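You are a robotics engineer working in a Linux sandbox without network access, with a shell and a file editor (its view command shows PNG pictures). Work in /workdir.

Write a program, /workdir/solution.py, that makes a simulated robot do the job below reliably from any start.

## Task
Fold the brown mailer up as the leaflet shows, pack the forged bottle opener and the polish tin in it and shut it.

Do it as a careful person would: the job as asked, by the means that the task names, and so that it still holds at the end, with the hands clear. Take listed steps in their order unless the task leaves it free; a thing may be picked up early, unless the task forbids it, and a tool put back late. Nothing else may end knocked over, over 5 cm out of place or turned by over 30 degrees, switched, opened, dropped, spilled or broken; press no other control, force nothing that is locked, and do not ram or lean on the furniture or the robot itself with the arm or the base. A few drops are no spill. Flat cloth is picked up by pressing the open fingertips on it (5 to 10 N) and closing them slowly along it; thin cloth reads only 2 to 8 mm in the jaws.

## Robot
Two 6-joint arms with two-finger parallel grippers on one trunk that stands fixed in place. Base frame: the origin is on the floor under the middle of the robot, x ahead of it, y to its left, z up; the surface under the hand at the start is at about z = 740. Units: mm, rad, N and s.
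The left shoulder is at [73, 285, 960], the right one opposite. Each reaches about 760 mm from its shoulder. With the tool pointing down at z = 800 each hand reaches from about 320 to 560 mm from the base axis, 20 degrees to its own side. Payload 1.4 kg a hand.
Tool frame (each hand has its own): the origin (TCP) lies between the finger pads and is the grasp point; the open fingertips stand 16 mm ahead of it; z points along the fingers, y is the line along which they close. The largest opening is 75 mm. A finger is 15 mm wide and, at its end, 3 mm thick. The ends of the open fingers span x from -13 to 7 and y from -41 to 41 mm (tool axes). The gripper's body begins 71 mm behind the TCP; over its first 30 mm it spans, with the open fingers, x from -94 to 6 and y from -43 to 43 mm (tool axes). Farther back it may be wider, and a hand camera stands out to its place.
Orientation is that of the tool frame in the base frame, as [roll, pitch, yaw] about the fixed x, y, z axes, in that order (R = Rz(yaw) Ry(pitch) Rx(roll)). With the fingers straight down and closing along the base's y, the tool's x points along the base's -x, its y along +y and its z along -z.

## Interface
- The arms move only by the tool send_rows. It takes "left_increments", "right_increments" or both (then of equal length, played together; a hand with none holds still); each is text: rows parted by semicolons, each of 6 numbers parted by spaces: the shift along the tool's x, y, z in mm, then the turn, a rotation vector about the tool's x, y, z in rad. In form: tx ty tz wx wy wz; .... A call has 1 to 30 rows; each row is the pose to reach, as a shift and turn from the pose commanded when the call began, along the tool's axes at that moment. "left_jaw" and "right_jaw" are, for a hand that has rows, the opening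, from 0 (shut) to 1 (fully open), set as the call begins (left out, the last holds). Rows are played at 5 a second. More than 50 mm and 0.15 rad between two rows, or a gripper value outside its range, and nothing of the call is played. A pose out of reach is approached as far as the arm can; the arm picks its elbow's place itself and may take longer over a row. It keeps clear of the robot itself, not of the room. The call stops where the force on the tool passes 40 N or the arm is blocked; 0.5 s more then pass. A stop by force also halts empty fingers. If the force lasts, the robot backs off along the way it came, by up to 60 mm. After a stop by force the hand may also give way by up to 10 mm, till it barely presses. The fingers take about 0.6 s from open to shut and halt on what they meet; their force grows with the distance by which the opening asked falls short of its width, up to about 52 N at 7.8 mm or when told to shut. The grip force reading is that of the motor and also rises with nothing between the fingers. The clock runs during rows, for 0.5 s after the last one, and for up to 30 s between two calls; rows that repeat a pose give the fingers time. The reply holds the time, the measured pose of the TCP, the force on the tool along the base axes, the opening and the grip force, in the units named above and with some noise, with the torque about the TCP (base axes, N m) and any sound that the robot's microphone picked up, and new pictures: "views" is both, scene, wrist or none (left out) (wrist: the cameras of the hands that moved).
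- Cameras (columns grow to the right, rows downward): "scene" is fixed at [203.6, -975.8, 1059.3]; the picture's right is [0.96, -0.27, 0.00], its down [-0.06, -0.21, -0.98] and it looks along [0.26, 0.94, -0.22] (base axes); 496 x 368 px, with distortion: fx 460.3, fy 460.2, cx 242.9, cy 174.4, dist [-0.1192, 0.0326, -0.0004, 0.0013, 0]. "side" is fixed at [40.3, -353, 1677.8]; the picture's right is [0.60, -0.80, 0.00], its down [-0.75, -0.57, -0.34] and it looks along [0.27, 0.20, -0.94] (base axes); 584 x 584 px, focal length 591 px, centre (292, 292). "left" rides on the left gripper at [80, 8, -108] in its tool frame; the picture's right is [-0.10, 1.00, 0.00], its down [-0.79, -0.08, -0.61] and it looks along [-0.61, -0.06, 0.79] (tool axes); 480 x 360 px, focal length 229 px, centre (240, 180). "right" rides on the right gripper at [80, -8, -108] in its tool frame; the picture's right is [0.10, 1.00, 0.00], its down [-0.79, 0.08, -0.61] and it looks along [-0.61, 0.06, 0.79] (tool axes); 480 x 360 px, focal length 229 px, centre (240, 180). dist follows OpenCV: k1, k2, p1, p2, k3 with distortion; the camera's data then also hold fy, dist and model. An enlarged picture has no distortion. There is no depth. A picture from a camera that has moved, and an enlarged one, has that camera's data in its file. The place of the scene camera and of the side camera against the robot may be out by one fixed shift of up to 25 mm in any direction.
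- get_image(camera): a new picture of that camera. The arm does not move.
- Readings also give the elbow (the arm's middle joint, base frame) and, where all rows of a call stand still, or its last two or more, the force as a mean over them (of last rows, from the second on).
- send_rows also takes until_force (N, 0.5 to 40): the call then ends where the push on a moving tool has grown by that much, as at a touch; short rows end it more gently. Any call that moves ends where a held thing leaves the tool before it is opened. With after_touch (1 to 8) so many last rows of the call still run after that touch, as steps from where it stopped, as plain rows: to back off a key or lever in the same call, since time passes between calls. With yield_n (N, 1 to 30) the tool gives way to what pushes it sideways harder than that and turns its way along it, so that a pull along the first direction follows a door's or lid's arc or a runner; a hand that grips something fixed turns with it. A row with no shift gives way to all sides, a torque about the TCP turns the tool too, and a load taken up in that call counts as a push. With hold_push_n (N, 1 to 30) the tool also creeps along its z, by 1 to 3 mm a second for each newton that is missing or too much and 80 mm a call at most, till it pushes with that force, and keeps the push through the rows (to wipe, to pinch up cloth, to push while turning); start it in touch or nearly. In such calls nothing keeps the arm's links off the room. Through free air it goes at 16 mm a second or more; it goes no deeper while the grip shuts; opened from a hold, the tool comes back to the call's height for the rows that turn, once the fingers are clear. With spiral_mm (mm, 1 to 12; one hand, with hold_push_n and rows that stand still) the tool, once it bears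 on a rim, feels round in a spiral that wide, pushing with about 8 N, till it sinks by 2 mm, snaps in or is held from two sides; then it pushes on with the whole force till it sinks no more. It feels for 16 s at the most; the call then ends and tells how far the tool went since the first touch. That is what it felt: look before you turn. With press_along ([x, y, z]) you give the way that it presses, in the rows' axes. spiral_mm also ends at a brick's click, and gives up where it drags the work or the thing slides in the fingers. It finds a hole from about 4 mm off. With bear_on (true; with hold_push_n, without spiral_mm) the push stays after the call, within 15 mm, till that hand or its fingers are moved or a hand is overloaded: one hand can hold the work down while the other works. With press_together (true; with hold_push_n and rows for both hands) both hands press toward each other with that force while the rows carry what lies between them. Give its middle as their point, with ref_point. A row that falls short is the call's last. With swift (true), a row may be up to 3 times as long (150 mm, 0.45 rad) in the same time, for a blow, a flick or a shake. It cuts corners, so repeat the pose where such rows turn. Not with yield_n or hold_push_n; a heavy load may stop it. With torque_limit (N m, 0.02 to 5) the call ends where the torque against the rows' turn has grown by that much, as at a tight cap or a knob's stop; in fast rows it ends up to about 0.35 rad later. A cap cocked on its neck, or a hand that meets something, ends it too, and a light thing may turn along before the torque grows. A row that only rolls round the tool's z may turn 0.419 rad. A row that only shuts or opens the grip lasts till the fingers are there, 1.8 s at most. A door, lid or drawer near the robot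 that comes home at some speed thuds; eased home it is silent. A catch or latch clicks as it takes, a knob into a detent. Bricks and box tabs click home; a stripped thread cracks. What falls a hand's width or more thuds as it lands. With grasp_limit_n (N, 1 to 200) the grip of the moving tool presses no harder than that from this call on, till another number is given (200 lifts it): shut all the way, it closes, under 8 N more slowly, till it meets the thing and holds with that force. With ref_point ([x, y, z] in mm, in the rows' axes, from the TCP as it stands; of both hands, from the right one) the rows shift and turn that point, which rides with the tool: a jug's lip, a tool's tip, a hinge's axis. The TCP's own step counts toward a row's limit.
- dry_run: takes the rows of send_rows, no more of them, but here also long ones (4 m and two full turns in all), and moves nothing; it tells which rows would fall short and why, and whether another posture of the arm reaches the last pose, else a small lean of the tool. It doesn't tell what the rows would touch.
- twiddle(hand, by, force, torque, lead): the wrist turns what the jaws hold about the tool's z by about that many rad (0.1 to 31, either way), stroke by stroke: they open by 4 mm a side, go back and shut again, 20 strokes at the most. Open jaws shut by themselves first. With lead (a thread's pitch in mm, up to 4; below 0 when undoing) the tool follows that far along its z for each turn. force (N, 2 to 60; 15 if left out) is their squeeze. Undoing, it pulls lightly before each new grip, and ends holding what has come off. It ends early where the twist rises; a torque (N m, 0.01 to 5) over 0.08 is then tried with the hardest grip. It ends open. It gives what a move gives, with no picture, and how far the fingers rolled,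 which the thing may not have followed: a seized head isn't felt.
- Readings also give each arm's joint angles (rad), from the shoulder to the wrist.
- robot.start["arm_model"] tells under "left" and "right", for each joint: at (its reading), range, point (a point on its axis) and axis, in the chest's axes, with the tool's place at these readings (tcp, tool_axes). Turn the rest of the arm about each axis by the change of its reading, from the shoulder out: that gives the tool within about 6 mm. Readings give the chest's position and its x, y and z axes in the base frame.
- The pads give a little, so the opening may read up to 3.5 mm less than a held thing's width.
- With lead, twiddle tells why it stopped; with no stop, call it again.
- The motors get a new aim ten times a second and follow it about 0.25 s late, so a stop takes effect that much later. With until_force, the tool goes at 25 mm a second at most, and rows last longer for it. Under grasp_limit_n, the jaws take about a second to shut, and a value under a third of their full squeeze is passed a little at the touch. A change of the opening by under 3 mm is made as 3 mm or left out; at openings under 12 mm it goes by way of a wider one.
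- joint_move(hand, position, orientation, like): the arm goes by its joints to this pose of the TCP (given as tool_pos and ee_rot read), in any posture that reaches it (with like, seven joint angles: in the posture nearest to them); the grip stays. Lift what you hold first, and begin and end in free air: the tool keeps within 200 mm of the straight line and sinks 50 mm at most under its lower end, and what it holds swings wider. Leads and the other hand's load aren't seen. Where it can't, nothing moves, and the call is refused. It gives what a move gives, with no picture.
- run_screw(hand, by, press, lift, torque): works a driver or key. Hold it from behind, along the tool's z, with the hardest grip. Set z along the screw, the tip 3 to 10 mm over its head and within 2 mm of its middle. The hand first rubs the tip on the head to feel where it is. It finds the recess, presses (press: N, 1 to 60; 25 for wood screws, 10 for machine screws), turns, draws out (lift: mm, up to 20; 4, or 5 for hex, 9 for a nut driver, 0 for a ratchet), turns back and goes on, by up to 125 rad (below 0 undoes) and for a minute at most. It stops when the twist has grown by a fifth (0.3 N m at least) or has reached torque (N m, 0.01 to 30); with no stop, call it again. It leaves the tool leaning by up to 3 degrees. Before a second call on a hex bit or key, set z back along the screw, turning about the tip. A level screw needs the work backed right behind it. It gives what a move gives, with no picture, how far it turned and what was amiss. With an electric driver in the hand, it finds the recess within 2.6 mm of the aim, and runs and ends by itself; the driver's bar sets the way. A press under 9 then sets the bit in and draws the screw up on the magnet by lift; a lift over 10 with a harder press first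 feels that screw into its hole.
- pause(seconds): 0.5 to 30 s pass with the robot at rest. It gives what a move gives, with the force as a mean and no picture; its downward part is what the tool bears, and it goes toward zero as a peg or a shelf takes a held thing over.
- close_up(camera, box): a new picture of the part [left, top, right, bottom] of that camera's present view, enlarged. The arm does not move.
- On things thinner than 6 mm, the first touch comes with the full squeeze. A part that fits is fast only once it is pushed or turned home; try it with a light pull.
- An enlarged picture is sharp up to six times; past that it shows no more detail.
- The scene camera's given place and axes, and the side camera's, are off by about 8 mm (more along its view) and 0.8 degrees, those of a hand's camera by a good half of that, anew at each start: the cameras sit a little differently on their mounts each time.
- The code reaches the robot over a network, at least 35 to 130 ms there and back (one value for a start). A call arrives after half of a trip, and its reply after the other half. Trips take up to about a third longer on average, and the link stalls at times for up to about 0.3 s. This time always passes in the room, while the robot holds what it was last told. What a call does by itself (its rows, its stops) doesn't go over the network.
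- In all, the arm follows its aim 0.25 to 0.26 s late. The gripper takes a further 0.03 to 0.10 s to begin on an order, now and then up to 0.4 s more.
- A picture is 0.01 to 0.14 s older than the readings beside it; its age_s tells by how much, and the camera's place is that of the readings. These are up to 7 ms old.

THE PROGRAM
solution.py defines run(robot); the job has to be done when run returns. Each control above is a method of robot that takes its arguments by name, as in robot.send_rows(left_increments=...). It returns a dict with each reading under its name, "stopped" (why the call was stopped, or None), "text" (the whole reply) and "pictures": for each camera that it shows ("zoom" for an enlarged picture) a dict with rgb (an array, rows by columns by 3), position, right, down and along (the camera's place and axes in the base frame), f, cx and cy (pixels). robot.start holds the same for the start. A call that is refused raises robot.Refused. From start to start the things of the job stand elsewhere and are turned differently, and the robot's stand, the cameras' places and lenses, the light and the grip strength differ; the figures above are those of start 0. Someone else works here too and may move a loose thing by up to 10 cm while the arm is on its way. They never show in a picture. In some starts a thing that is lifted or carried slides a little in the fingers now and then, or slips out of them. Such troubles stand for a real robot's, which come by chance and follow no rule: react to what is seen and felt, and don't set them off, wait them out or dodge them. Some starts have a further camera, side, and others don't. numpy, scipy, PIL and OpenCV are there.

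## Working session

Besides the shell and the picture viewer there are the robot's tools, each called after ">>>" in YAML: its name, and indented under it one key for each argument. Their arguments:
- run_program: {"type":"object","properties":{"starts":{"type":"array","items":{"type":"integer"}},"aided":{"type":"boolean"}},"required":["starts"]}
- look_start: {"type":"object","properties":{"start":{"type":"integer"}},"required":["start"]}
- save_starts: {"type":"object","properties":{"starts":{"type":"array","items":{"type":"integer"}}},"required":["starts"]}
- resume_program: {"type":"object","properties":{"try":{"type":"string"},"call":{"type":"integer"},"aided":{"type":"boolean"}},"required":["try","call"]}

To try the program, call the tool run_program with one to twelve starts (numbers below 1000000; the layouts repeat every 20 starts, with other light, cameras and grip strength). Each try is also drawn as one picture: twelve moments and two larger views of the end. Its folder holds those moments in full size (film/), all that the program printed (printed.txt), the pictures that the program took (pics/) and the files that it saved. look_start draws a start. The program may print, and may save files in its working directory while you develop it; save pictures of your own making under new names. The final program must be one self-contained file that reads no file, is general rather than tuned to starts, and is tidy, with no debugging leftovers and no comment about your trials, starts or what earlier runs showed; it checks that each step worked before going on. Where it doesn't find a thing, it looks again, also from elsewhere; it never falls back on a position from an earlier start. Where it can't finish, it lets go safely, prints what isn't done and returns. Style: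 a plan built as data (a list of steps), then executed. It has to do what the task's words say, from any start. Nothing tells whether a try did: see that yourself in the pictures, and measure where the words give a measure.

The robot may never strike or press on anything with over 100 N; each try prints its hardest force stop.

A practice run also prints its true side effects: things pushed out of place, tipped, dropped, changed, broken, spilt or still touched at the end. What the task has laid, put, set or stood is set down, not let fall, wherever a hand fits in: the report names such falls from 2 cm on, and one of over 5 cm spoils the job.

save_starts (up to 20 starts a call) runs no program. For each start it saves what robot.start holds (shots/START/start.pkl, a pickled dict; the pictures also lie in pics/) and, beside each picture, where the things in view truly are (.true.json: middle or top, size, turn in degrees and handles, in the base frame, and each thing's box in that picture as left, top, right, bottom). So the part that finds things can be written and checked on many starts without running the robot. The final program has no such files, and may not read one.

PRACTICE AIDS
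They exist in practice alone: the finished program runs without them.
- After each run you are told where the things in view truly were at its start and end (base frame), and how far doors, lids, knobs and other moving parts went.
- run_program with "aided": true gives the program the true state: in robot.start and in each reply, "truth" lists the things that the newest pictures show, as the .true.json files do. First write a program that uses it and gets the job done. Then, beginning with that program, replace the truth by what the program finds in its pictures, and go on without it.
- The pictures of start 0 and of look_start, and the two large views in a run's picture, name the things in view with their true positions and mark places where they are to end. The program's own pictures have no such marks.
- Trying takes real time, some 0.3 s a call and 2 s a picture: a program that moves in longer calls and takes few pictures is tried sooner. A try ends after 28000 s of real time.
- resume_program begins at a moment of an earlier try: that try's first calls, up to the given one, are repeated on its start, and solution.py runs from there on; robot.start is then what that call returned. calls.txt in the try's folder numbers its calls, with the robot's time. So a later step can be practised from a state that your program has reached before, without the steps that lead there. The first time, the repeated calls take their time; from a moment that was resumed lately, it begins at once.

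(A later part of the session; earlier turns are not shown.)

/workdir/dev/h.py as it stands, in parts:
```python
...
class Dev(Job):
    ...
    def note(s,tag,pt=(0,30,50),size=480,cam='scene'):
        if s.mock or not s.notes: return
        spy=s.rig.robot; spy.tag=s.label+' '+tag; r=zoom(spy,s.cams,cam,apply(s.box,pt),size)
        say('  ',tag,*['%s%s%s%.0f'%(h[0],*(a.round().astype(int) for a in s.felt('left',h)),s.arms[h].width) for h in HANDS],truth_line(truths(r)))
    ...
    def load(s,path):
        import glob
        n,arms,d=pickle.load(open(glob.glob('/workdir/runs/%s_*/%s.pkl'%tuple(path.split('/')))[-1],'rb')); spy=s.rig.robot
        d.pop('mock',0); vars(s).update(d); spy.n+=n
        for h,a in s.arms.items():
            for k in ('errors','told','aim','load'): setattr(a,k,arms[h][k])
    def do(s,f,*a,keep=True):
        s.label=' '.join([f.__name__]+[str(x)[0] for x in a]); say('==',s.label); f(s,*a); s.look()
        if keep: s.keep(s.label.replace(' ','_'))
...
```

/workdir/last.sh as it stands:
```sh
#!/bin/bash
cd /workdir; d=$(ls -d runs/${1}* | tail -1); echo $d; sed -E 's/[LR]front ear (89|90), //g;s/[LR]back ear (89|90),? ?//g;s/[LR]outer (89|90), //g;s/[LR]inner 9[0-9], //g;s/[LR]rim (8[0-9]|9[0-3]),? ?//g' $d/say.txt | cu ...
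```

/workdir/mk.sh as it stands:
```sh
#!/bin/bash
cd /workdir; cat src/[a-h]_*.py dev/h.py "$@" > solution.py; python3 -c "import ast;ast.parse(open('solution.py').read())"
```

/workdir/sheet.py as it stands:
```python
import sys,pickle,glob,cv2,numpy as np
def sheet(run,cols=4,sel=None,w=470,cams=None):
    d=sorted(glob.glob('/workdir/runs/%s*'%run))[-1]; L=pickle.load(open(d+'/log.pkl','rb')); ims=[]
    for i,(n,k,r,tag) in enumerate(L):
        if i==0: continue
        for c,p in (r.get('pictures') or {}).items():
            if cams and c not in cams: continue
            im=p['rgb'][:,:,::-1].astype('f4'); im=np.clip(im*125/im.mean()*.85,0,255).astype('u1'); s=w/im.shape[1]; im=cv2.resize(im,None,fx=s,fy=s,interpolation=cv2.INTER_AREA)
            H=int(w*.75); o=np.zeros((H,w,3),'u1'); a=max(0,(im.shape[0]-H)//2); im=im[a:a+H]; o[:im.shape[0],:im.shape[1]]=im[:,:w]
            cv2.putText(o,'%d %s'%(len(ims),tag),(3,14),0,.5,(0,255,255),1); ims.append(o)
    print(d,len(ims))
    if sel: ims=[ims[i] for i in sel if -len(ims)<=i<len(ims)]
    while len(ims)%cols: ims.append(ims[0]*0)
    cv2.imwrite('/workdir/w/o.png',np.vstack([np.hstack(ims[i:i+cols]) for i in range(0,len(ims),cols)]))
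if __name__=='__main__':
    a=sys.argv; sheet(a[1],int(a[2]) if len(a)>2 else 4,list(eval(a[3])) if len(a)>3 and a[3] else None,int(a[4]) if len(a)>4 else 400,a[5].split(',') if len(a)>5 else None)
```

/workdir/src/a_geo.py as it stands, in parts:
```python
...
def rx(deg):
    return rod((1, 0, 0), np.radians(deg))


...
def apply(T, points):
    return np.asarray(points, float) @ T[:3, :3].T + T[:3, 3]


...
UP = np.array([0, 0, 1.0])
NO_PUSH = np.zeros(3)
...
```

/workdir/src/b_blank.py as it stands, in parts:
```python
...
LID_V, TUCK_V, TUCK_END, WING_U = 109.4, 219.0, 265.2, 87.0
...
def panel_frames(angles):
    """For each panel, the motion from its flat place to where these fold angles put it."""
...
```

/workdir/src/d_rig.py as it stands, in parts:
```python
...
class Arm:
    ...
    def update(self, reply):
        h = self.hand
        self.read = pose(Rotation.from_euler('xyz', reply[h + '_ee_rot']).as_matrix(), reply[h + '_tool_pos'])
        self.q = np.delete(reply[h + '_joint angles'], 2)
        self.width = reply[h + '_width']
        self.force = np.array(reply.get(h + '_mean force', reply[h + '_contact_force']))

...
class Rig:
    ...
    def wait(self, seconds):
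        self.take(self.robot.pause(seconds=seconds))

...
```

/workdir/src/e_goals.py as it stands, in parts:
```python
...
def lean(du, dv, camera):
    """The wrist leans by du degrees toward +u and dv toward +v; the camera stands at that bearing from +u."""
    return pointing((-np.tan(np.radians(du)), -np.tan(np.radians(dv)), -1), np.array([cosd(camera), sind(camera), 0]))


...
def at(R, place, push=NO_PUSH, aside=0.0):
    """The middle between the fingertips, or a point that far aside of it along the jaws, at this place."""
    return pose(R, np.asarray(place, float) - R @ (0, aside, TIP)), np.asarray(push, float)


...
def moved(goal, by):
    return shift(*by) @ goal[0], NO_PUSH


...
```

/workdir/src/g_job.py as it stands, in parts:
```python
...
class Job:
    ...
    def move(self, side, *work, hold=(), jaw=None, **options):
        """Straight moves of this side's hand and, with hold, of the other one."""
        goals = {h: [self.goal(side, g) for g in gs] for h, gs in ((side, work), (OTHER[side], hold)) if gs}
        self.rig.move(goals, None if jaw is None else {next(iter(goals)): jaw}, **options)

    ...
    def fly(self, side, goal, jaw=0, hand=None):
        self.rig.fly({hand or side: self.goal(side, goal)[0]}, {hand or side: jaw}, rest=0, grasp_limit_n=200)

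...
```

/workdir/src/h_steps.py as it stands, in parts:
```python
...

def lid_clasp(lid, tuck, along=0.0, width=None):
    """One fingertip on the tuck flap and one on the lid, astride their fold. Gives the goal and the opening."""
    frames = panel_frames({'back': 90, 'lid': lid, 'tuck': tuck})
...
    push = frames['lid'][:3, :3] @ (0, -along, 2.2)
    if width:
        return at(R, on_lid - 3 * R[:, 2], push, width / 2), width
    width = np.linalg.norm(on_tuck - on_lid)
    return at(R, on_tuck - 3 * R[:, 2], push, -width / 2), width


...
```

View /workdir/w/o.png

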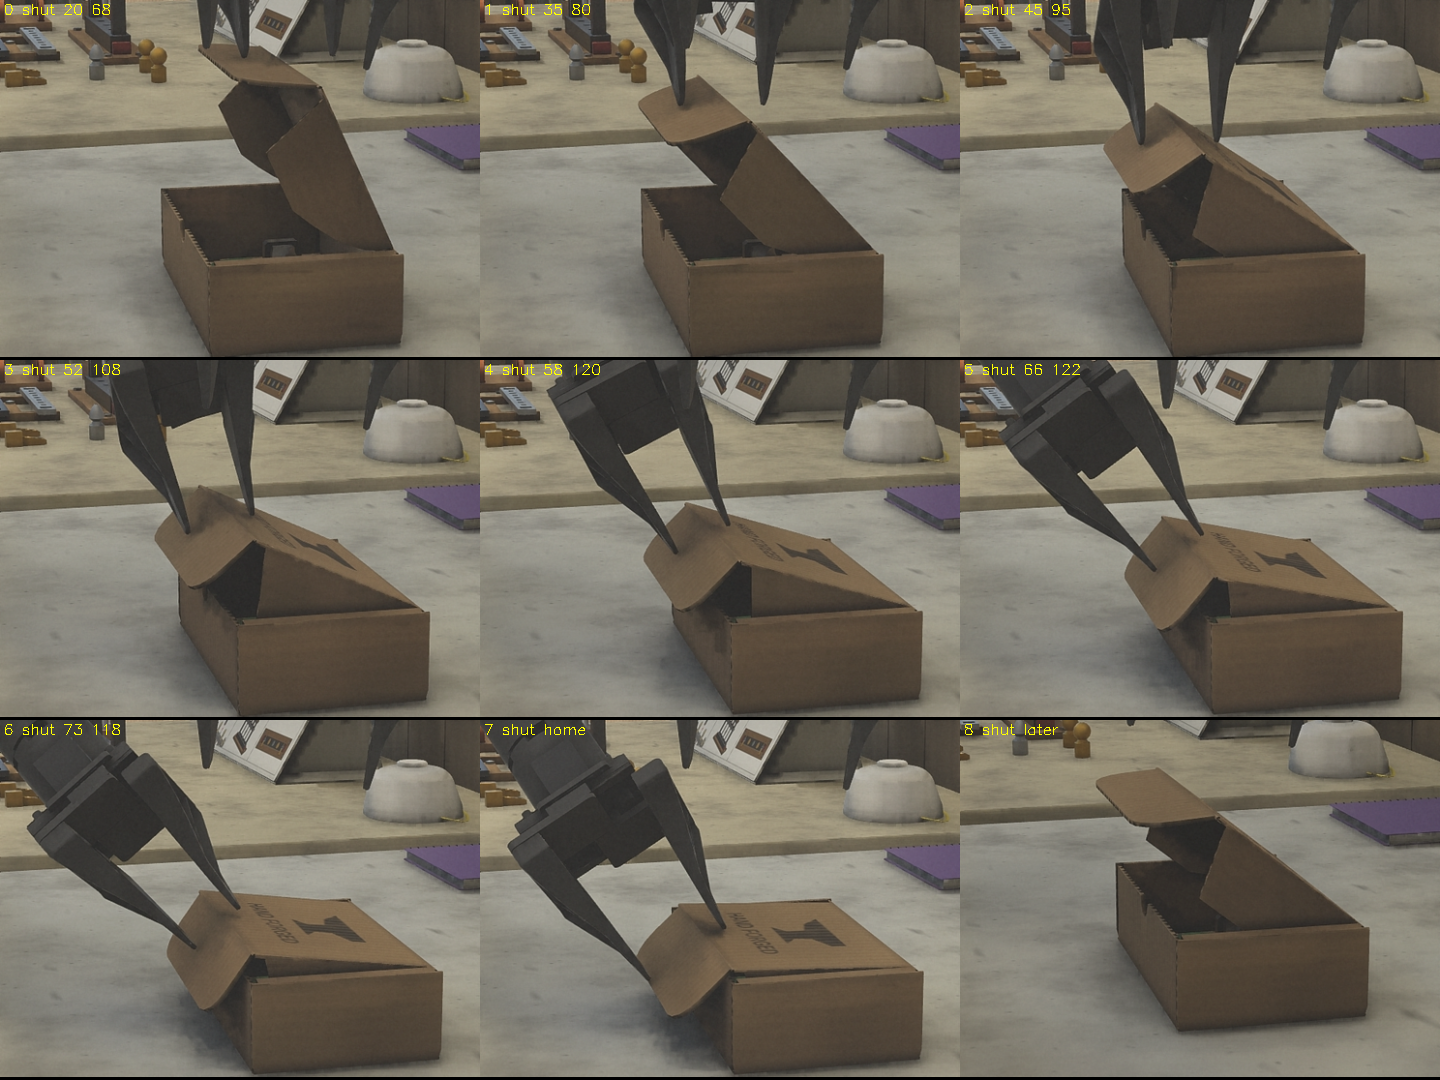

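```bash
cd /workdir && python3 - <<'E'
s=open('src/h_steps.py').read()
a=s.index("def lid_clasp"); 
s=s[:a]+'''def lid_clasp(lid, tuck, push=NO_PUSH, width=None):
    """One fingertip on the tuck flap and the other on the lid, astride their fold. Gives the goal and the opening."""
    frames = panel_frames({'back': 90, 'lid': lid, 'tuck': tuck})
    on_tuck, on_lid = apply(frames['tuck'], (0, TUCK_V + 32, 0)), apply(frames['lid'], (0, TUCK_V - 32, 0))
    R = rx(max(0, tuck / 2 + lid - 90)) @ lean(-40, 0, 180)
    width = width or (on_lid - on_tuck) @ R[:, 1]
    return at(R, on_tuck - 3 * R[:, 2], push, -width / 2), width


def crease_tuck(job):
    """One finger pushes the tuck flap down toward the lid's hinge; then the jaws squeeze the fold."""
    lid, now = job.angles['lid'], job.angles['tuck']

    def pushed(tuck):
        return lid_clasp(lid, tuck, np.clip(0.16 * (tuck - now), 0, 6.5) * rx(lid + 15) @ -UP, 46)[0]

    job.fly('left', moved(pushed(now), (-40, 0, 45)), 46)
    job.move('left', moved(pushed(now), (0, 0, 6)), step=15)
    job.move('left', *[pushed(a) for a in np.linspace(now, 115, 9)], step=6, rest=2)
    job.note('115', pt=(0, 30, 130), size=300)
    for tuck in np.linspace(120, job.tuck_over, 4):
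        goal, width = lid_clasp(lid, tuck, rx(lid) @ -UP * (180 - tuck) / 12)
        job.move('left', goal, jaw=width, step=6, rest=2)
        job.note('%d' % tuck, pt=(0, 30, 130), size=300)
    job.rig.wait(20)
    goal, width = lid_clasp(lid, 115, width=50)
    job.move('left', goal, jaw=width, rest=3)
    job.move('left', moved(lid_clasp(lid, 80, width=50)[0], (-30, 0, 35)), step=12, rest=0)
    job.angles['tuck'] = 90


def shut(job):
    """Brings the lid down with the tuck flap bent in, so that it enters behind the front wall, and presses it home."""
    lid, tuck = job.angles['lid'], job.angles['tuck']

    def clasp(lid, bent):
        return lid_clasp(lid, bent, rx(lid) @ (0, -min(2, lid / 8), -(bent - tuck) / 12))

    first, width = clasp(lid, tuck)
    job.fly('left', moved(first, (-40, 0, 45)), width + 8)
    job.move('left', moved(first, (0, 0, 5)), step=15)
    for lid, bent in ((0, 105), (0, 120), (30, 120), (55, 120), (66, 120), (73, 118)):
        goal, width = clasp(lid, bent)
        job.move('left', goal, jaw=width, step=8, rest=2)
        job.note('%d %d' % (lid, bent), pt=(0, 0, 90), size=300)

    def top(lid, push=2):
        place = apply(panel_frames({'back': 90, 'lid': lid})['lid'], (0, TUCK_V - 25, -2))
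        return at(rx(40) @ lean(-40, 0, 180), place, -push * UP, 30)

    job.move('left', top(73), jaw=60, rest=2)
    job.move('left', top(80), top(90), top(90, 10), step=6, rest=3)
    job.note('home', pt=(0, 0, 90), size=300)
    job.move('left', moved(top(90), (0, -10, 80)), step=10)
    job.angles.update(lid=90, tuck=90)
'''
open('src/h_steps.py','w').write(s)
E
cat > dev/y6.py <<'E'
def main(job):
    job.load('066/pack_t'); job.tuck_over=176
    job.notes=False; job.do(crease_wing,'left'); job.do(crease_wing,'right',True); job.notes=True
    job.do(crease_tuck); job.do(shut); job.rig.wait(30); job.note('later',pt=(0,0,60),size=300)
E
./mk.sh dev/y6.py;  python3 dev/mock.py 066 -1 | grep -v finger/tuck | tail -40
```

```text
ok 46 calls 94 s []
```

>>> resume_program:
  try: "066_start4"
  call: 299
  aided: true

```text
start 4: the program ran to its end; ended at 818 s after 64 calls; force stops 0; side effects: none; picture: runs/068_start4/film.png
truly, at the start (base frame, mm): brown mailer middle [350.0, -43.0, 741.0], turned -95.0 degrees; forged bottle opener middle [582.0, -356.0, 750.0], turned -98.0 degrees; brown mailer inside top [354.0, -43.0, 743.0], turned -95.0 degrees; polish tin middle [524.0, 154.0, 750.0], turned -44.0 degrees; brown mailer left inner wall middle [365.0, 141.0, 741.0], turned to 0.0 degrees (shut 90.0, open 0.0); brown mailer right inner wall middle [335.0, -227.0, 741.0], turned to 0.0 degrees (shut 90.0, open 0.0); brown mailer left wall top middle [362.0, 111.0, 741.0], turned to 0.0 degrees (shut 90.0, open 0.0); brown mailer right wall top middle [337.0, -197.0, 741.0], turned to 0.0 degrees (shut 90.0, open 0.0); brown mailer left front ear middle [278.0, 83.0, 741.0], turned to -0.0 degrees (shut 90.0, open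 0.0); brown mailer left outer wall middle [360.0, 82.0, 741.0], turned to -0.0 degrees (shut 90.0, open 0.0); brown mailer right front ear middle [259.0, -156.0, 741.0], turned to -0.0 degrees (shut 90.0, open 0.0); brown mailer right outer wall middle [340.0, -168.0, 741.0], turned to -0.0 degrees (shut 90.0, open 0.0); brown mailer left back ear middle [441.0, 70.0, 741.0], turned to 0.0 degrees (shut 90.0, open 0.0)
truly, at the end (base frame, mm): brown mailer middle [373.0, -23.0, 741.0], turned -92.0 degrees; forged bottle opener middle [395.0, -22.0, 753.0], turned -91.0 degrees; brown mailer inside top [377.0, -23.0, 743.0], turned -92.0 degrees; polish tin middle [358.0, -20.0, 753.0], turned -25.0 degrees; brown mailer left lid wing middle [375.0, 64.0, 812.0], turned to 91.6 degrees (shut 90.0, open 0.0); brown mailer right lid wing middle [369.0, -110.0, 812.0], turned to 90.2 degrees (shut 90.0, open 0.0); brown mailer left wall top middle [377.0, 72.0, 795.0], turned to 81.2 degrees (shut 90.0, open 0.0); brown mailer right wall top middle [370.0, -118.0, 795.0], turned to 82.6 degrees (shut 90.0, open 0.0); brown mailer left outer wall middle [377.0, 76.0, 768.0], turned to 89.5 degrees (shut 90.0, open 0.0); brown mailer left inner wall middle [377.0, 68.0, 770.0], turned to 98.0 degrees (shut 90.0, open 0.0); brown mailer right outer wall middle [370.0, -121.0, 768.0], turned to 89.5 degrees (shut 90.0, open 0.0); brown mailer tuck flap middle [317.0, -21.0, 859.0], turned to 38.9 degrees (shut 90.0, open 0.0); brown mailer lid middle [385.0, -23.0, 827.0], turned to 52.3 degrees (shut 90.0, open 0.0); brown mailer front wall middle [317.0, -21.0, 768.0], turned to 90.7 degrees (shut 90.0, open 0.0); brown mailer back wall middle [429.0, -25.0, 768.0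], turned to 91.3 degrees (shut 90.0, open 0.0); leaflet middle [780.0, -76.0, 873.0], turned -83.0 degrees
truly, parts that move: brown mailer left inner wall turns from 90 (shut) to 0 (open) degrees: 0 at the start, 0 to 98 on the way, 98 at the end; brown mailer right inner wall turns from 90 (shut) to 0 (open) degrees: 0 at the start, 0 to 96.6 on the way, 96.6 at the end; brown mailer left wall top turns from 90 (shut) to 0 (open) degrees: 0 at the start, 0 to 81.5 on the way, 81.2 at the end; brown mailer right wall top turns from 90 (shut) to 0 (open) degrees: 0 at the start, 0 to 82.6 on the way, 82.6 at the end; brown mailer left front ear turns from 90 (shut) to 0 (open) degrees: -0 at the start, -0 to 89.5 on the way, 89.5 at the end; brown mailer left outer wall turns from 90 (shut) to 0 (open) degrees: -0 at the start, -0 to 89.5 on the way, 89.5 at the end; brown mailer right front ear turns from 90 (shut) to 0 (open) degrees: -0 at the start, -0 to -0 on the way, -0 at the end; brown mailer right outer wall turns from 90 (shut) to 0 (open) degrees: -0 at the start, -0 to 89.5 on the way, 89.5 at the end
```

```bash
cd /workdir && ./last.sh; python3 sheet.py 068 4 '' 380 zoom
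```

```text
runs/068_start4
== crease_wing l
look 311 t=682 [421, -26, 741] -94 0 | back 90, front 90, Lwing 92, 
checkpoint crease_wing_l 311
== crease_wing r T
look 326 t=726 [421, -27, 741] -93 0 | back 89, front 90, Lwing 92, Rwing 90, tuck 49
checkpoint crease_wing_r_T 326
== crease_tuck
   115 l[ -7  37 160][  5   5 -12]46 r[207 -38 192][-1  0 -3]75 [421, -27, 741] -93 0 | back 91, front 90, Lwing 92, lid 21, Rwing 90, tuck 49
   120 l[ -7  42 145][ 0  0 -2]30 r[207 -38 192][ 0  0 -3]75 [421, -27, 741] -93 0 | back 91, front 90, Lwing 92, lid 18, Rwing 90, tuck 48
   138 l[ -6  46 139][ 0  0 -1]24 r[207 -38 192][-1  0 -3]75 [421, -27, 741] -93 0 | back 91, front 90, Lwing 92, lid 15, Rwing 90, tuck 48
   157 l[ -5  51 134][0 0 0]15 r[207 -38 191][ 0  0 -2]75 [421, -27, 741] -93 0 | back 91, front 90, Lwing 92, lid 12, Rwing 90, tuck 48
   176 l[ -2  55 135][0 0 0]6 r[207 -38 191][ 0  0 -2]75 [421, -27, 741] -93 0 | back 91, front 90, Lwing 92, lid 10, Rwing 90, tuck 48
look 342 t=764 [419, -27, 741] -93 0 | back 91, front 90, Lwing 92, lid 10, Rwing 90, tuck 48
checkpoint crease_tuck 342
== shut
   0 105 l[ -5  41 155][ 0  0 -3]33 r[208 -37 191][ 0  0 -2]75 [419, -27, 741] -93 0 | back 91, front 90, Lwing 92, lid 18, Rwing 90, tuck 48
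   0 120 l[ -8  44 143][-1 -1 -1]30 r[208 -37 191][ 0  0 -2]75 [419, -27, 741] -93 0 | back 91, front 90, Lwing 92, lid 18, Rwing 90, tuck 48
   30 120 l[ -7  14 118][-2 -3  0]35 r[208 -37 191][ 0  0 -2]75 [415, -27, 741] -92 0 | back 92, front 90, Lwing 92, lid 43, Rwing 90, tuck 48
   55 120 l[-7 -9 98][-3 -3  1]35 r[208 -37 191][ 0  0 -2]75 [415, -27, 741] -92 0 | back 92, front 90, Lwing 92, lid 68, Rwing 90, tuck 48
   66 120 l[ -6 -16  84][-5 -6  4]35 r[208 -37 191][ 0  0 -2]75 [415, -27, 741] -92 0 | back 92, front 90, Lwing 92, lid 80, Rwing 90, tuck 48
   73 118 l[ -5 -17  78][-4 -6  3]35 r[208 -37 191][ 0  0 -2]75 [415, -27, 741] -92 0 | back 91, front 90, Lwing 92, lid 86, Rwing 90, tuck 45
   home l[ 17 -20  92][  5   2 -25]58 r[208 -37 191][ 0  0 -2]75 [404, -38, 741] -91 0 | back 92, front 92, Lwing 92, lid 87, Rwing 90, tuck 32
look 361 t=787 [373, -23, 741] -92 0 | back 91, front 91, Lwing 92, lid 52, Rwing 90, tuck 39
checkpoint shut 361
   later l[-201   -5  187][-1  0  4]75 r[210   4 191][-1  0 -2]75 [373, -23, 741] -92 0 | back 91, front 91, Lwing 92, lid 52, Rwing 90, tuck 39
/workdir/runs/068_start4 13
```

View /workdir/w/o.png

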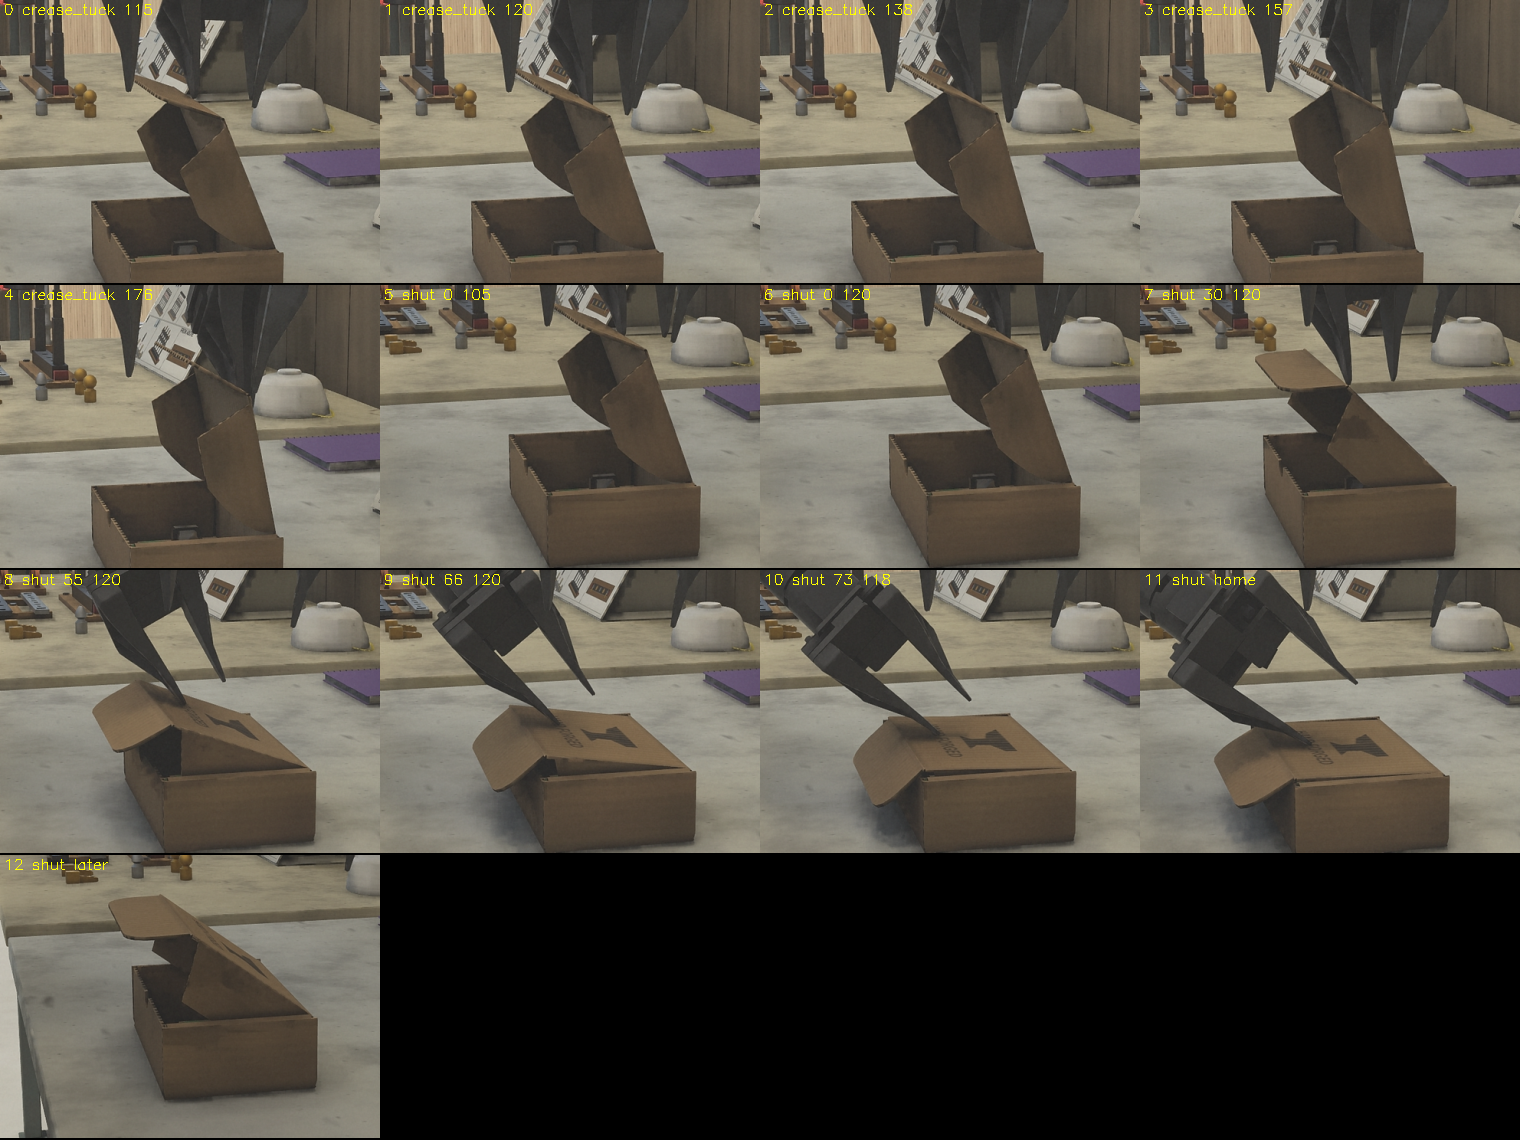

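```bash
cd /workdir && wc -l src/*.py dev/*.py && cat src/a_geo.py src/b_blank.py src/e_goals.py src/g_job.py
```

```text
   174 src/a_geo.py
   101 src/b_blank.py
   142 src/c_vision.py
   218 src/d_rig.py
    71 src/e_goals.py
    90 src/g_job.py
   480 src/h_steps.py
    85 dev/base0.py
    34 dev/clear.py
   137 dev/devtools.py
    17 dev/e1.py
     7 dev/e2.py
    20 dev/e3.py
    15 dev/e4.py
    37 dev/e5.py
    87 dev/h.py
    59 dev/mock.py
    18 dev/shapes.py
    27 dev/x1.py
    12 dev/x10.py
    33 dev/x11.py
    18 dev/x12.py
    16 dev/x13.py
    23 dev/x14.py
    19 dev/x15.py
    10 dev/x16.py
    31 dev/x17.py
    23 dev/x18.py
    17 dev/x19.py
    23 dev/x2.py
    26 dev/x20.py
    18 dev/x21.py
    18 dev/x22.py
    22 dev/x23.py
    41 dev/x24.py
    31 dev/x25.py
    17 dev/x26.py
    23 dev/x27.py
    29 dev/x28.py
    29 dev/x29.py
    23 dev/x3.py
    14 dev/x30.py
    19 dev/x31.py
    33 dev/x4.py
    20 dev/x5.py
    17 dev/x6.py
    22 dev/x7.py
    27 dev/x8.py
    40 dev/x9.py
    11 dev/y1.py
     9 dev/y2.py
     5 dev/y3.py
    18 dev/y4.py
     5 dev/y5.py
     4 dev/y6.py
    15 dev/z1.py
  2580 total
import re

import cv2
import numpy as np
from scipy.optimize import least_squares
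from scipy.spatial.transform import Rotation

TABLE_Z = 740.0
TIP = 16.0
HANDS = ('left', 'right')
SIDE = {'left': 1, 'right': -1}
OTHER = {'left': 'right', 'right': 'left'}


class Failed(Exception):
    """A step that could not be done."""


# ---------------------------------------------------------------- poses

def rod(axis, angle):
    """Rotation matrix about a unit axis."""
    x, y, z = axis
    k = np.array([[0, -z, y], [z, 0, -x], [-y, x, 0]], float)
    return np.eye(3) + np.sin(angle) * k + (1 - np.cos(angle)) * k @ k


def rotv(v):
    angle = np.linalg.norm(v)
    return rod(np.asarray(v) / angle, angle) if angle > 1e-12 else np.eye(3)


def logr(R):
    v = np.array([R[2, 1] - R[1, 2], R[0, 2] - R[2, 0], R[1, 0] - R[0, 1]]) / 2
    s, c = np.linalg.norm(v), (np.trace(R) - 1) / 2
    if c < -0.99:
        return Rotation.from_matrix(R).as_rotvec()
    return v * (np.arctan2(s, c) / s) if s > 1e-12 else v


def rx(deg):
    return rod((1, 0, 0), np.radians(deg))


def ry(deg):
    return rod((0, 1, 0), np.radians(deg))


def rz(deg):
    return rod((0, 0, 1), np.radians(deg))


def pose(R=np.eye(3), p=(0, 0, 0)):
    T = np.eye(4)
    T[:3, :3], T[:3, 3] = R, p
    return T


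def shift(x=0.0, y=0.0, z=0.0):
    return pose(p=(x, y, z))


def inv(T):
    return pose(T[:3, :3].T, -T[:3, :3].T @ T[:3, 3])


def apply(T, points):
    return np.asarray(points, float) @ T[:3, :3].T + T[:3, 3]


def nudge(x):
    """Small motion: three shifts in mm, three turns in mm at a lever of 200 mm."""
    return pose(rotv(np.asarray(x[3:]) / 200), x[:3])


def twist(T):
    """Inverse of nudge."""
    return np.r_[T[:3, 3], 200 * logr(T[:3, :3])]


def between(A, B, s):
    return pose(A[:3, :3] @ rotv(s * logr(A[:3, :3].T @ B[:3, :3])), A[:3, 3] * (1 - s) + B[:3, 3] * s)


def on_table(x, y, yaw):
    return pose(rz(yaw), (x, y, TABLE_Z))


def place_of(T):
    """Inverse of on_table."""
    return np.array([T[0, 3], T[1, 3], np.degrees(np.arctan2(T[1, 0], T[0, 0]))])


def wrap(deg, period=360):
    return (deg + period / 2) % period - period / 2


def sind(deg):
    return np.sin(np.radians(deg))


def cosd(deg):
    return np.cos(np.radians(deg))


def unit(v):
    return np.asarray(v, float) / (np.linalg.norm(v) + 1e-9)


DOWN = np.diag([-1.0, 1.0, -1.0])
UP = np.array([0, 0, 1.0])
NO_PUSH = np.zeros(3)


# ---------------------------------------------------------------- arm kinematics

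JOINT_POINTS = np.array([[60, 0, 0], [80, 0, 0], [80, 0, 264], [325, 0, 324], [399, 0, 324], [399, 0, 324]], float)
JOINT_ZERO = np.array([0, 0, np.pi / 2, 0, np.pi / 2, 0])
JOINT_LOW = np.array([-2.583, -1.536, 0.035, -1.536, 0.035, -2.059])
JOINT_HIGH = np.array([3.019, 2.059, 3.054, 1.536, 3.107, 2.059])
JOINT_AXES = {h: np.array([[0, 0, -s], [0, 1, 0], [0, 1, 0], [0, 1, 0], [0, 0, s], [-s, 0, 0]], float)
              for h, s in SIDE.items()}
TOOL_ZERO = pose(ry(90), (565.3, 0, 280))
LINK_MASSES = [(1, (80, 0, 132), 1.3), (2, (200, 0, 310), 1.0), (3, (375, 0, 340), 0.45),
               (4, (410, 0, 324), 0.4), (5, (470, 0, 310), 0.75)]


def chain(hand, q):
    """Link frames, joint axes and joint points of an arm."""
    R, p = np.eye(3), np.array([0, 300.0 * SIDE[hand], 960])
    frames, axes, points = [], [], []
    for axis, point, angle in zip(JOINT_AXES[hand], JOINT_POINTS, q - JOINT_ZERO):
        axes.append(R @ axis)
        points.append(R @ point + p)
        R = R @ rod(axis, angle)
        p = points[-1] - R @ point
        frames.append(pose(R, p))
    return frames, np.array(axes), np.array(points)


def fk(hand, q):
    return chain(hand, q)[0][-1] @ TOOL_ZERO


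def ik(hand, T, q=(0.3, 0.7, 1.3, 1.0, 1.57, 0.0), limited=True):
    """Joint angles near q for a tool pose, and how far they fall short of it."""
    q = np.array(q, float)
    for _ in range(40):
        frames, axes, points = chain(hand, q)
        M = frames[-1] @ TOOL_ZERO
        e = np.r_[T[:3, 3] - M[:3, 3], 200 * logr(T[:3, :3] @ M[:3, :3].T)]
        if np.abs(e).max() < 0.02:
            break
        J = np.vstack([np.cross(axes, M[:3, 3] - points).T, 200 * axes.T])
        step = np.linalg.solve(J.T @ J + 25 * np.eye(6), J.T @ e)
        q = q + step * min(1, 0.5 / np.abs(step).max())
        if limited:
            q = np.clip(q, JOINT_LOW, JOINT_HIGH)
    return q, np.linalg.norm(e)


def joint_room(q):
    return np.minimum(q - JOINT_LOW, JOINT_HIGH - q).min()


def gravity_torques(hand, q):
    frames, axes, points = chain(hand, q)
    torque = np.zeros(6)
    for j, centre, mass in LINK_MASSES:
        arm = apply(frames[j], centre) - points[:j + 1]
        torque[:j + 1] += 0.00981 * mass * (arm[:, 0] * axes[:j + 1, 1] - arm[:, 1] * axes[:j + 1, 0])
    return torque


# ---------------------------------------------------------------- the mailer
# Its frame lies on the table under the middle of the floor panel: u to the right, v toward the lid, w up.

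CARD = 3.0
FLOOR_U, FLOOR_V, WALL_H = 98.2, 56.4, 53.0
EAR_U, RIM_U, INNER_U, SIDE_END = 94.8, 151.2, 158.0, 208.5
LID_V, TUCK_V, TUCK_END, WING_U = 109.4, 219.0, 265.2, 87.0
SLOTS = [(u * 91.6, v * 29.5) for u in (-1, 1) for v in (-1, 1)]


def mirrored(half):
    return half + [(-u, v) for u, v in reversed(half)]


def build_panels():
    """name: (parent, point on the hinge, hinge axis, outline when flat)."""
    ear = [(EAR_U, 59.6), (143.7, 59.8), (147.3, 63.5), (147.3, 90.3), (122, 105), (EAR_U, 106.8)]
    wing = [(WING_U, 111.5), (94.3, 113.4), (99, 116), (107, 122.3), (116, 133.2), (124.7, 147.8),
            (130.6, 157.6), (130.6, 196), (WING_U, 212)]
    inner = [(INNER_U, -53), (SIDE_END, -50.4), (SIDE_END, -41), (211, -39), (211, -21), (SIDE_END, -19)]
    inner += [(u, -v) for u, v in reversed(inner)]
    front = [(0, -98.2), (4, -99), (7.5, -101), (10, -104.3), (11.5, -109), (EAR_U, -109), (EAR_U, -FLOOR_V)]
    tuck = [(82, TUCK_V), (82, 244), (80.3, 251.4), (76, 258.3), (68.7, 263.2), (60.4, TUCK_END)]
    panels = {
        'floor': (None, (0, 0), (1, 0), mirrored([(FLOOR_U, -FLOOR_V), (FLOOR_U, FLOOR_V)])),
        'front': ('floor', (0, -FLOOR_V), (-1, 0), mirrored(front)[:-1]),
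        'back': ('floor', (0, FLOOR_V), (1, 0), mirrored([(EAR_U, FLOOR_V), (EAR_U, LID_V)])),
        'lid': ('back', (0, LID_V), (1, 0), mirrored([(WING_U, LID_V), (WING_U, TUCK_V)])),
        'tuck': ('lid', (0, TUCK_V), (1, 0), mirrored(tuck))}
    for hand in HANDS:
        s = -SIDE[hand]
        for name, parent, u0, outline in (
                ('front ear', 'front', EAR_U, [(u, -v) for u, v in ear]),
                ('back ear', 'back', EAR_U, ear),
                ('wing', 'lid', WING_U, wing),
                ('outer', 'floor', FLOOR_U, [(FLOOR_U, -57.7), (RIM_U, -57.7), (RIM_U, 57.7), (FLOOR_U, 57.7)]),
                ('rim', hand + ' outer', RIM_U, [(RIM_U, -53.3), (INNER_U, -53), (INNER_U, 53), (RIM_U, 53.3)]),
                ('inner', hand + ' rim', INNER_U, inner)):
            panels[hand + ' ' + name] = (parent, (s * u0, 0), (0, -s), [(s * u, v) for u, v in outline])
    return panels


PANELS = build_panels()


def panel_frames(angles):
    """For each panel, the motion from its flat place to where these fold angles put it."""
    frames = {}
    for name, (parent, point, axis, _) in PANELS.items():
        R, p = rod((*axis, 0), np.radians(angles.get(name, 0.0))), np.array([*point, CARD / 2])
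        frames[name] = (frames[parent] if parent else np.eye(4)) @ pose(R, p - R @ p)
    return frames


def inside(outline, u, v):
    """Which of the points lie within the outline."""
    hit = np.zeros(np.shape(u), bool)
    for (u0, v0), (u1, v1) in zip(outline, outline[1:] + outline[:1]):
        if v0 != v1:
            hit ^= ((v0 > v) != (v1 > v)) & (u < u0 + (v - v0) * (u1 - u0) / (v1 - v0))
    return hit


def on_blank(u, v):
    return np.any([inside(panel[3], u, v) for panel in PANELS.values()], axis=0)


def edge_samples(outline, step):
    """Points along an outline, with their outward normals."""
    corners = np.array(outline, float)
    ends = np.roll(corners, -1, axis=0)
    turn = np.sign(np.sum(corners[:, 0] * ends[:, 1] - corners[:, 1] * ends[:, 0]))
    points, normals = [], []
    for a, b in zip(corners, ends):
        length = np.linalg.norm(b - a)
        if length > 4.5:
            t, n = (b - a) / length, max(1, int((length - 3) / step))
            points += [a + t * (1.5 + (i + 0.5) / n * (length - 3)) for i in range(n)]
            normals += [turn * np.array([t[1], -t[0]])] * n
    return np.array(points), np.array(normals)


def slot_outline(u, v):
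    return [(u - 2.4, v - 11.6), (u + 2.4, v - 11.6), (u + 2.4, v + 11.6), (u - 2.4, v + 11.6)]


def flat_edges():
    """Where the flat blank borders on the table."""
    points, normals = (np.vstack(a) for a in zip(*(edge_samples(p[3], 4) for p in PANELS.values())))
    free = ~on_blank(*(points + 2 * normals).T) & ~on_blank(*(points + 6 * normals).T)
    points, normals = [points[free]], [normals[free]]
    for slot in SLOTS:
        p, n = edge_samples(slot_outline(*slot), 4)
        points.append(p)
        normals.append(-n)
    return (np.pad(np.vstack(a), ((0, 0), (0, 1))) for a in (points, normals))


FLAT_POINTS, FLAT_NORMALS = flat_edges()


# ---------------------------------------------------------------- goals for the fingers
# A goal is a tool pose and the force with which the fingertips push there, both in the mailer's frame.
# Goals are written for work on the left side and are mirrored for the right.

MIRROR_U, MIRROR_Y = np.diag([-1.0, 1, 1, 1]), np.diag([1.0, -1, 1, 1])


def pointing(along, camera):
    """Tool axes with the fingers along one direction and the camera toward another."""
    z = unit(along)
    x = unit(camera - z * (z @ camera))
    return np.array([x, np.cross(z, x), z]).T


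def lean(du, dv, camera):
    """The wrist leans by du degrees toward +u and dv toward +v; the camera stands at that bearing from +u."""
    return pointing((-np.tan(np.radians(du)), -np.tan(np.radians(dv)), -1), np.array([cosd(camera), sind(camera), 0]))


def slant(tilt, toward, camera):
    """The wrist leans by tilt degrees toward one bearing; the camera stands at another."""
    return pointing(-rz(toward) @ (sind(tilt), 0, cosd(tilt)), np.array([cosd(camera), sind(camera), 0]))


def at(R, place, push=NO_PUSH, aside=0.0):
    """The middle between the fingertips, or a point that far aside of it along the jaws, at this place."""
    return pose(R, np.asarray(place, float) - R @ (0, aside, TIP)), np.asarray(push, float)


def tip(R, place, push=NO_PUSH, width=0.0, aside=0.0):
    """Like at, but the height is that of the fingers' lowest corner."""
    low = 6.7 * abs(R[2, 0]) + (width / 2 + 2.4) * abs(R[2, 1]) + aside * R[2, 1]
    return at(R, np.asarray(place, float) + low * UP, push, aside)


def moved(goal, by):
    return shift(*by) @ goal[0], NO_PUSH


def backed(goal, distance):
    return goal[0] @ shift(z=-distance), NO_PUSH


def outward(deg):
    """Direction of a left side flap that has been raised by this angle."""
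    return np.array([-cosd(deg), 0, sind(deg)])


def side_flap(outer, rim, inner, r, v=0.0, off=0.0):
    """A point r along the left inner wall and off its middle plane, toward the face that lay on the table."""
    total = outer + rim + inner
    return ((-FLOOR_U, v, CARD / 2) + WALL_H * outward(outer) + (INNER_U - RIM_U) * outward(outer + rim)
            + r * outward(total) + off * outward(total - 90))


class Hold:
    """Shut fingers that press the card onto the table."""

    def __init__(self, R, u, v, newtons=20, w=CARD):
        self.R, self.u, self.v, self.w, self.newtons = R, u, v, w, newtons

    def over(self, height):
        return tip(self.R, (self.u, self.v, self.w + height))

    def clear(self):
        return moved(backed(self.over(15), 70), (0, 0, 25))

    def on(self, against=NO_PUSH, newtons=None):
        return self.over(0)[0], -np.asarray(against) * (1, 1, 0) - (newtons or self.newtons) * UP


# ---------------------------------------------------------------- the work

STAND_BY = at(lean(-20, 0, 200), (-205, -45, 190))


class Job:
    """What is known of the mailer, and the moves that all steps share."""

    def __init__(self, robot):
        self.rig = Rig(robot)
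        self.arms = self.rig.arms
        self.box = None
        self.angles = {name: 0.0 for name in PANELS}
        self.things = {}

    def frame(self, side, box=None):
        box = self.box if box is None else box
        return box if side == 'left' else box @ MIRROR_U

    def goal(self, side, goal, box=None):
        frame = self.frame(side, box)
        return frame @ goal[0] @ (np.eye(4) if side == 'left' else MIRROR_Y), frame[:3, :3] @ goal[1]

    def reaches(self, side, goal, hand=None):
        return self.arms[hand or side].joints_for(self.goal(side, goal)[0]) is not None

    def move(self, side, *work, hold=(), jaw=None, **options):
        """Straight moves of this side's hand and, with hold, of the other one."""
        goals = {h: [self.goal(side, g) for g in gs] for h, gs in ((side, work), (OTHER[side], hold)) if gs}
        self.rig.move(goals, None if jaw is None else {next(iter(goals)): jaw}, **options)

    def move_both(self, *goals, jaw=None, **options):
        self.rig.move({h: [self.goal(h, g) for g in goals] for h in HANDS},
                      None if jaw is None else dict.fromkeys(HANDS, jaw), **options)

    def fly(self, side, goal, jaw=0, hand=None):
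        self.rig.fly({hand or side: self.goal(side, goal)[0]}, {hand or side: jaw}, rest=0, grasp_limit_n=200)

    def fly_both(self, goal, jaw=0):
        self.rig.fly({h: self.goal(h, goal)[0] for h in HANDS}, dict.fromkeys(HANDS, jaw), rest=0, grasp_limit_n=200)

    def stand_by(self, *hands, **options):
        x, y, _ = place_of(self.box)
        near = on_table(np.clip(x, 300, 420), np.clip(y, -80, 80), -90)
        self.rig.fly({h: self.goal(h, STAND_BY, near)[0] for h in hands}, dict.fromkeys(hands, 75), **options)

    def press(self, side, hold):
        self.fly(side, hold.clear(), hand=OTHER[side])
        self.move(side, hold=[hold.over(15)], rest=0)
        self.move(side, hold=[hold.over(6), hold.over(0), hold.on(newtons=4), hold.on()], step=12, rest=2)

    def unpress(self, side, hold):
        self.move(side, hold=[hold.on(newtons=3), hold.over(0), hold.over(15), hold.clear()], rest=0)

    def felt(self, side, hand=None):
        """Where the fingertips are and how they push, as for the left side."""
        arm, back = self.arms[hand or side], np.linalg.inv(self.frame(side))
        return apply(back, arm.fingertip()), back[:3, :3] @ arm.push()

    def lift_edge(self, side, hold, edge, toward, radius, push, R):
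        """Raises a flat flap: one open finger presses on its edge and rubs it up. Gives the goal where it ends."""
        edge, toward, width = np.array([*edge, 0.0]), np.array([*toward, 0.0]), 30
        aside = -np.sign(R[:, 1] @ toward) * width / 2

        def finger(ahead, height, forward=0.0, down=0.0):
            return tip(R, edge + ahead * toward + height * UP, forward * toward - down * UP, width, aside)

        def arc(deg, forward):
            return finger(radius * (1 - cosd(deg)), radius * sind(deg), forward)

        braced = [hold.on(0.4 * push * toward)]
        self.fly(side, finger(-6, 70), width)
        for _ in range(4):
            self.move(side, finger(-6, 20), rest=0)
            self.move(side, finger(-5, 5), finger(-5, 0, 0, 2), step=12, rest=2)
            self.move(side, finger(0.5, 0, 3, 1), finger(0.5, 0, 4, 5), finger(0.5, -1, push, 5),
                      hold=braced, step=3, rest=2)
            self.move(side, finger(0.5, 2, push), finger(1, 7, push), arc(16, push), arc(26, push),
                      hold=braced, step=6)
            if self.felt(side)[1] @ toward > push / 2:
                break
            self.move(side, finger(-10, 35), hold=[hold.on()], rest=0)
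        else:
            raise Failed('the finger keeps slipping off the edge')
        self.move(side, arc(35, push), arc(48, 0.7 * push), finger(0.65 * radius, 0.62 * radius, 4),
                  hold=[hold.on()], step=6)
        self.move(side, arc(50, 0), finger(-8, 0.8 * radius), finger(-10, 80), step=12, rest=0)
        return finger(-10, 80)
```

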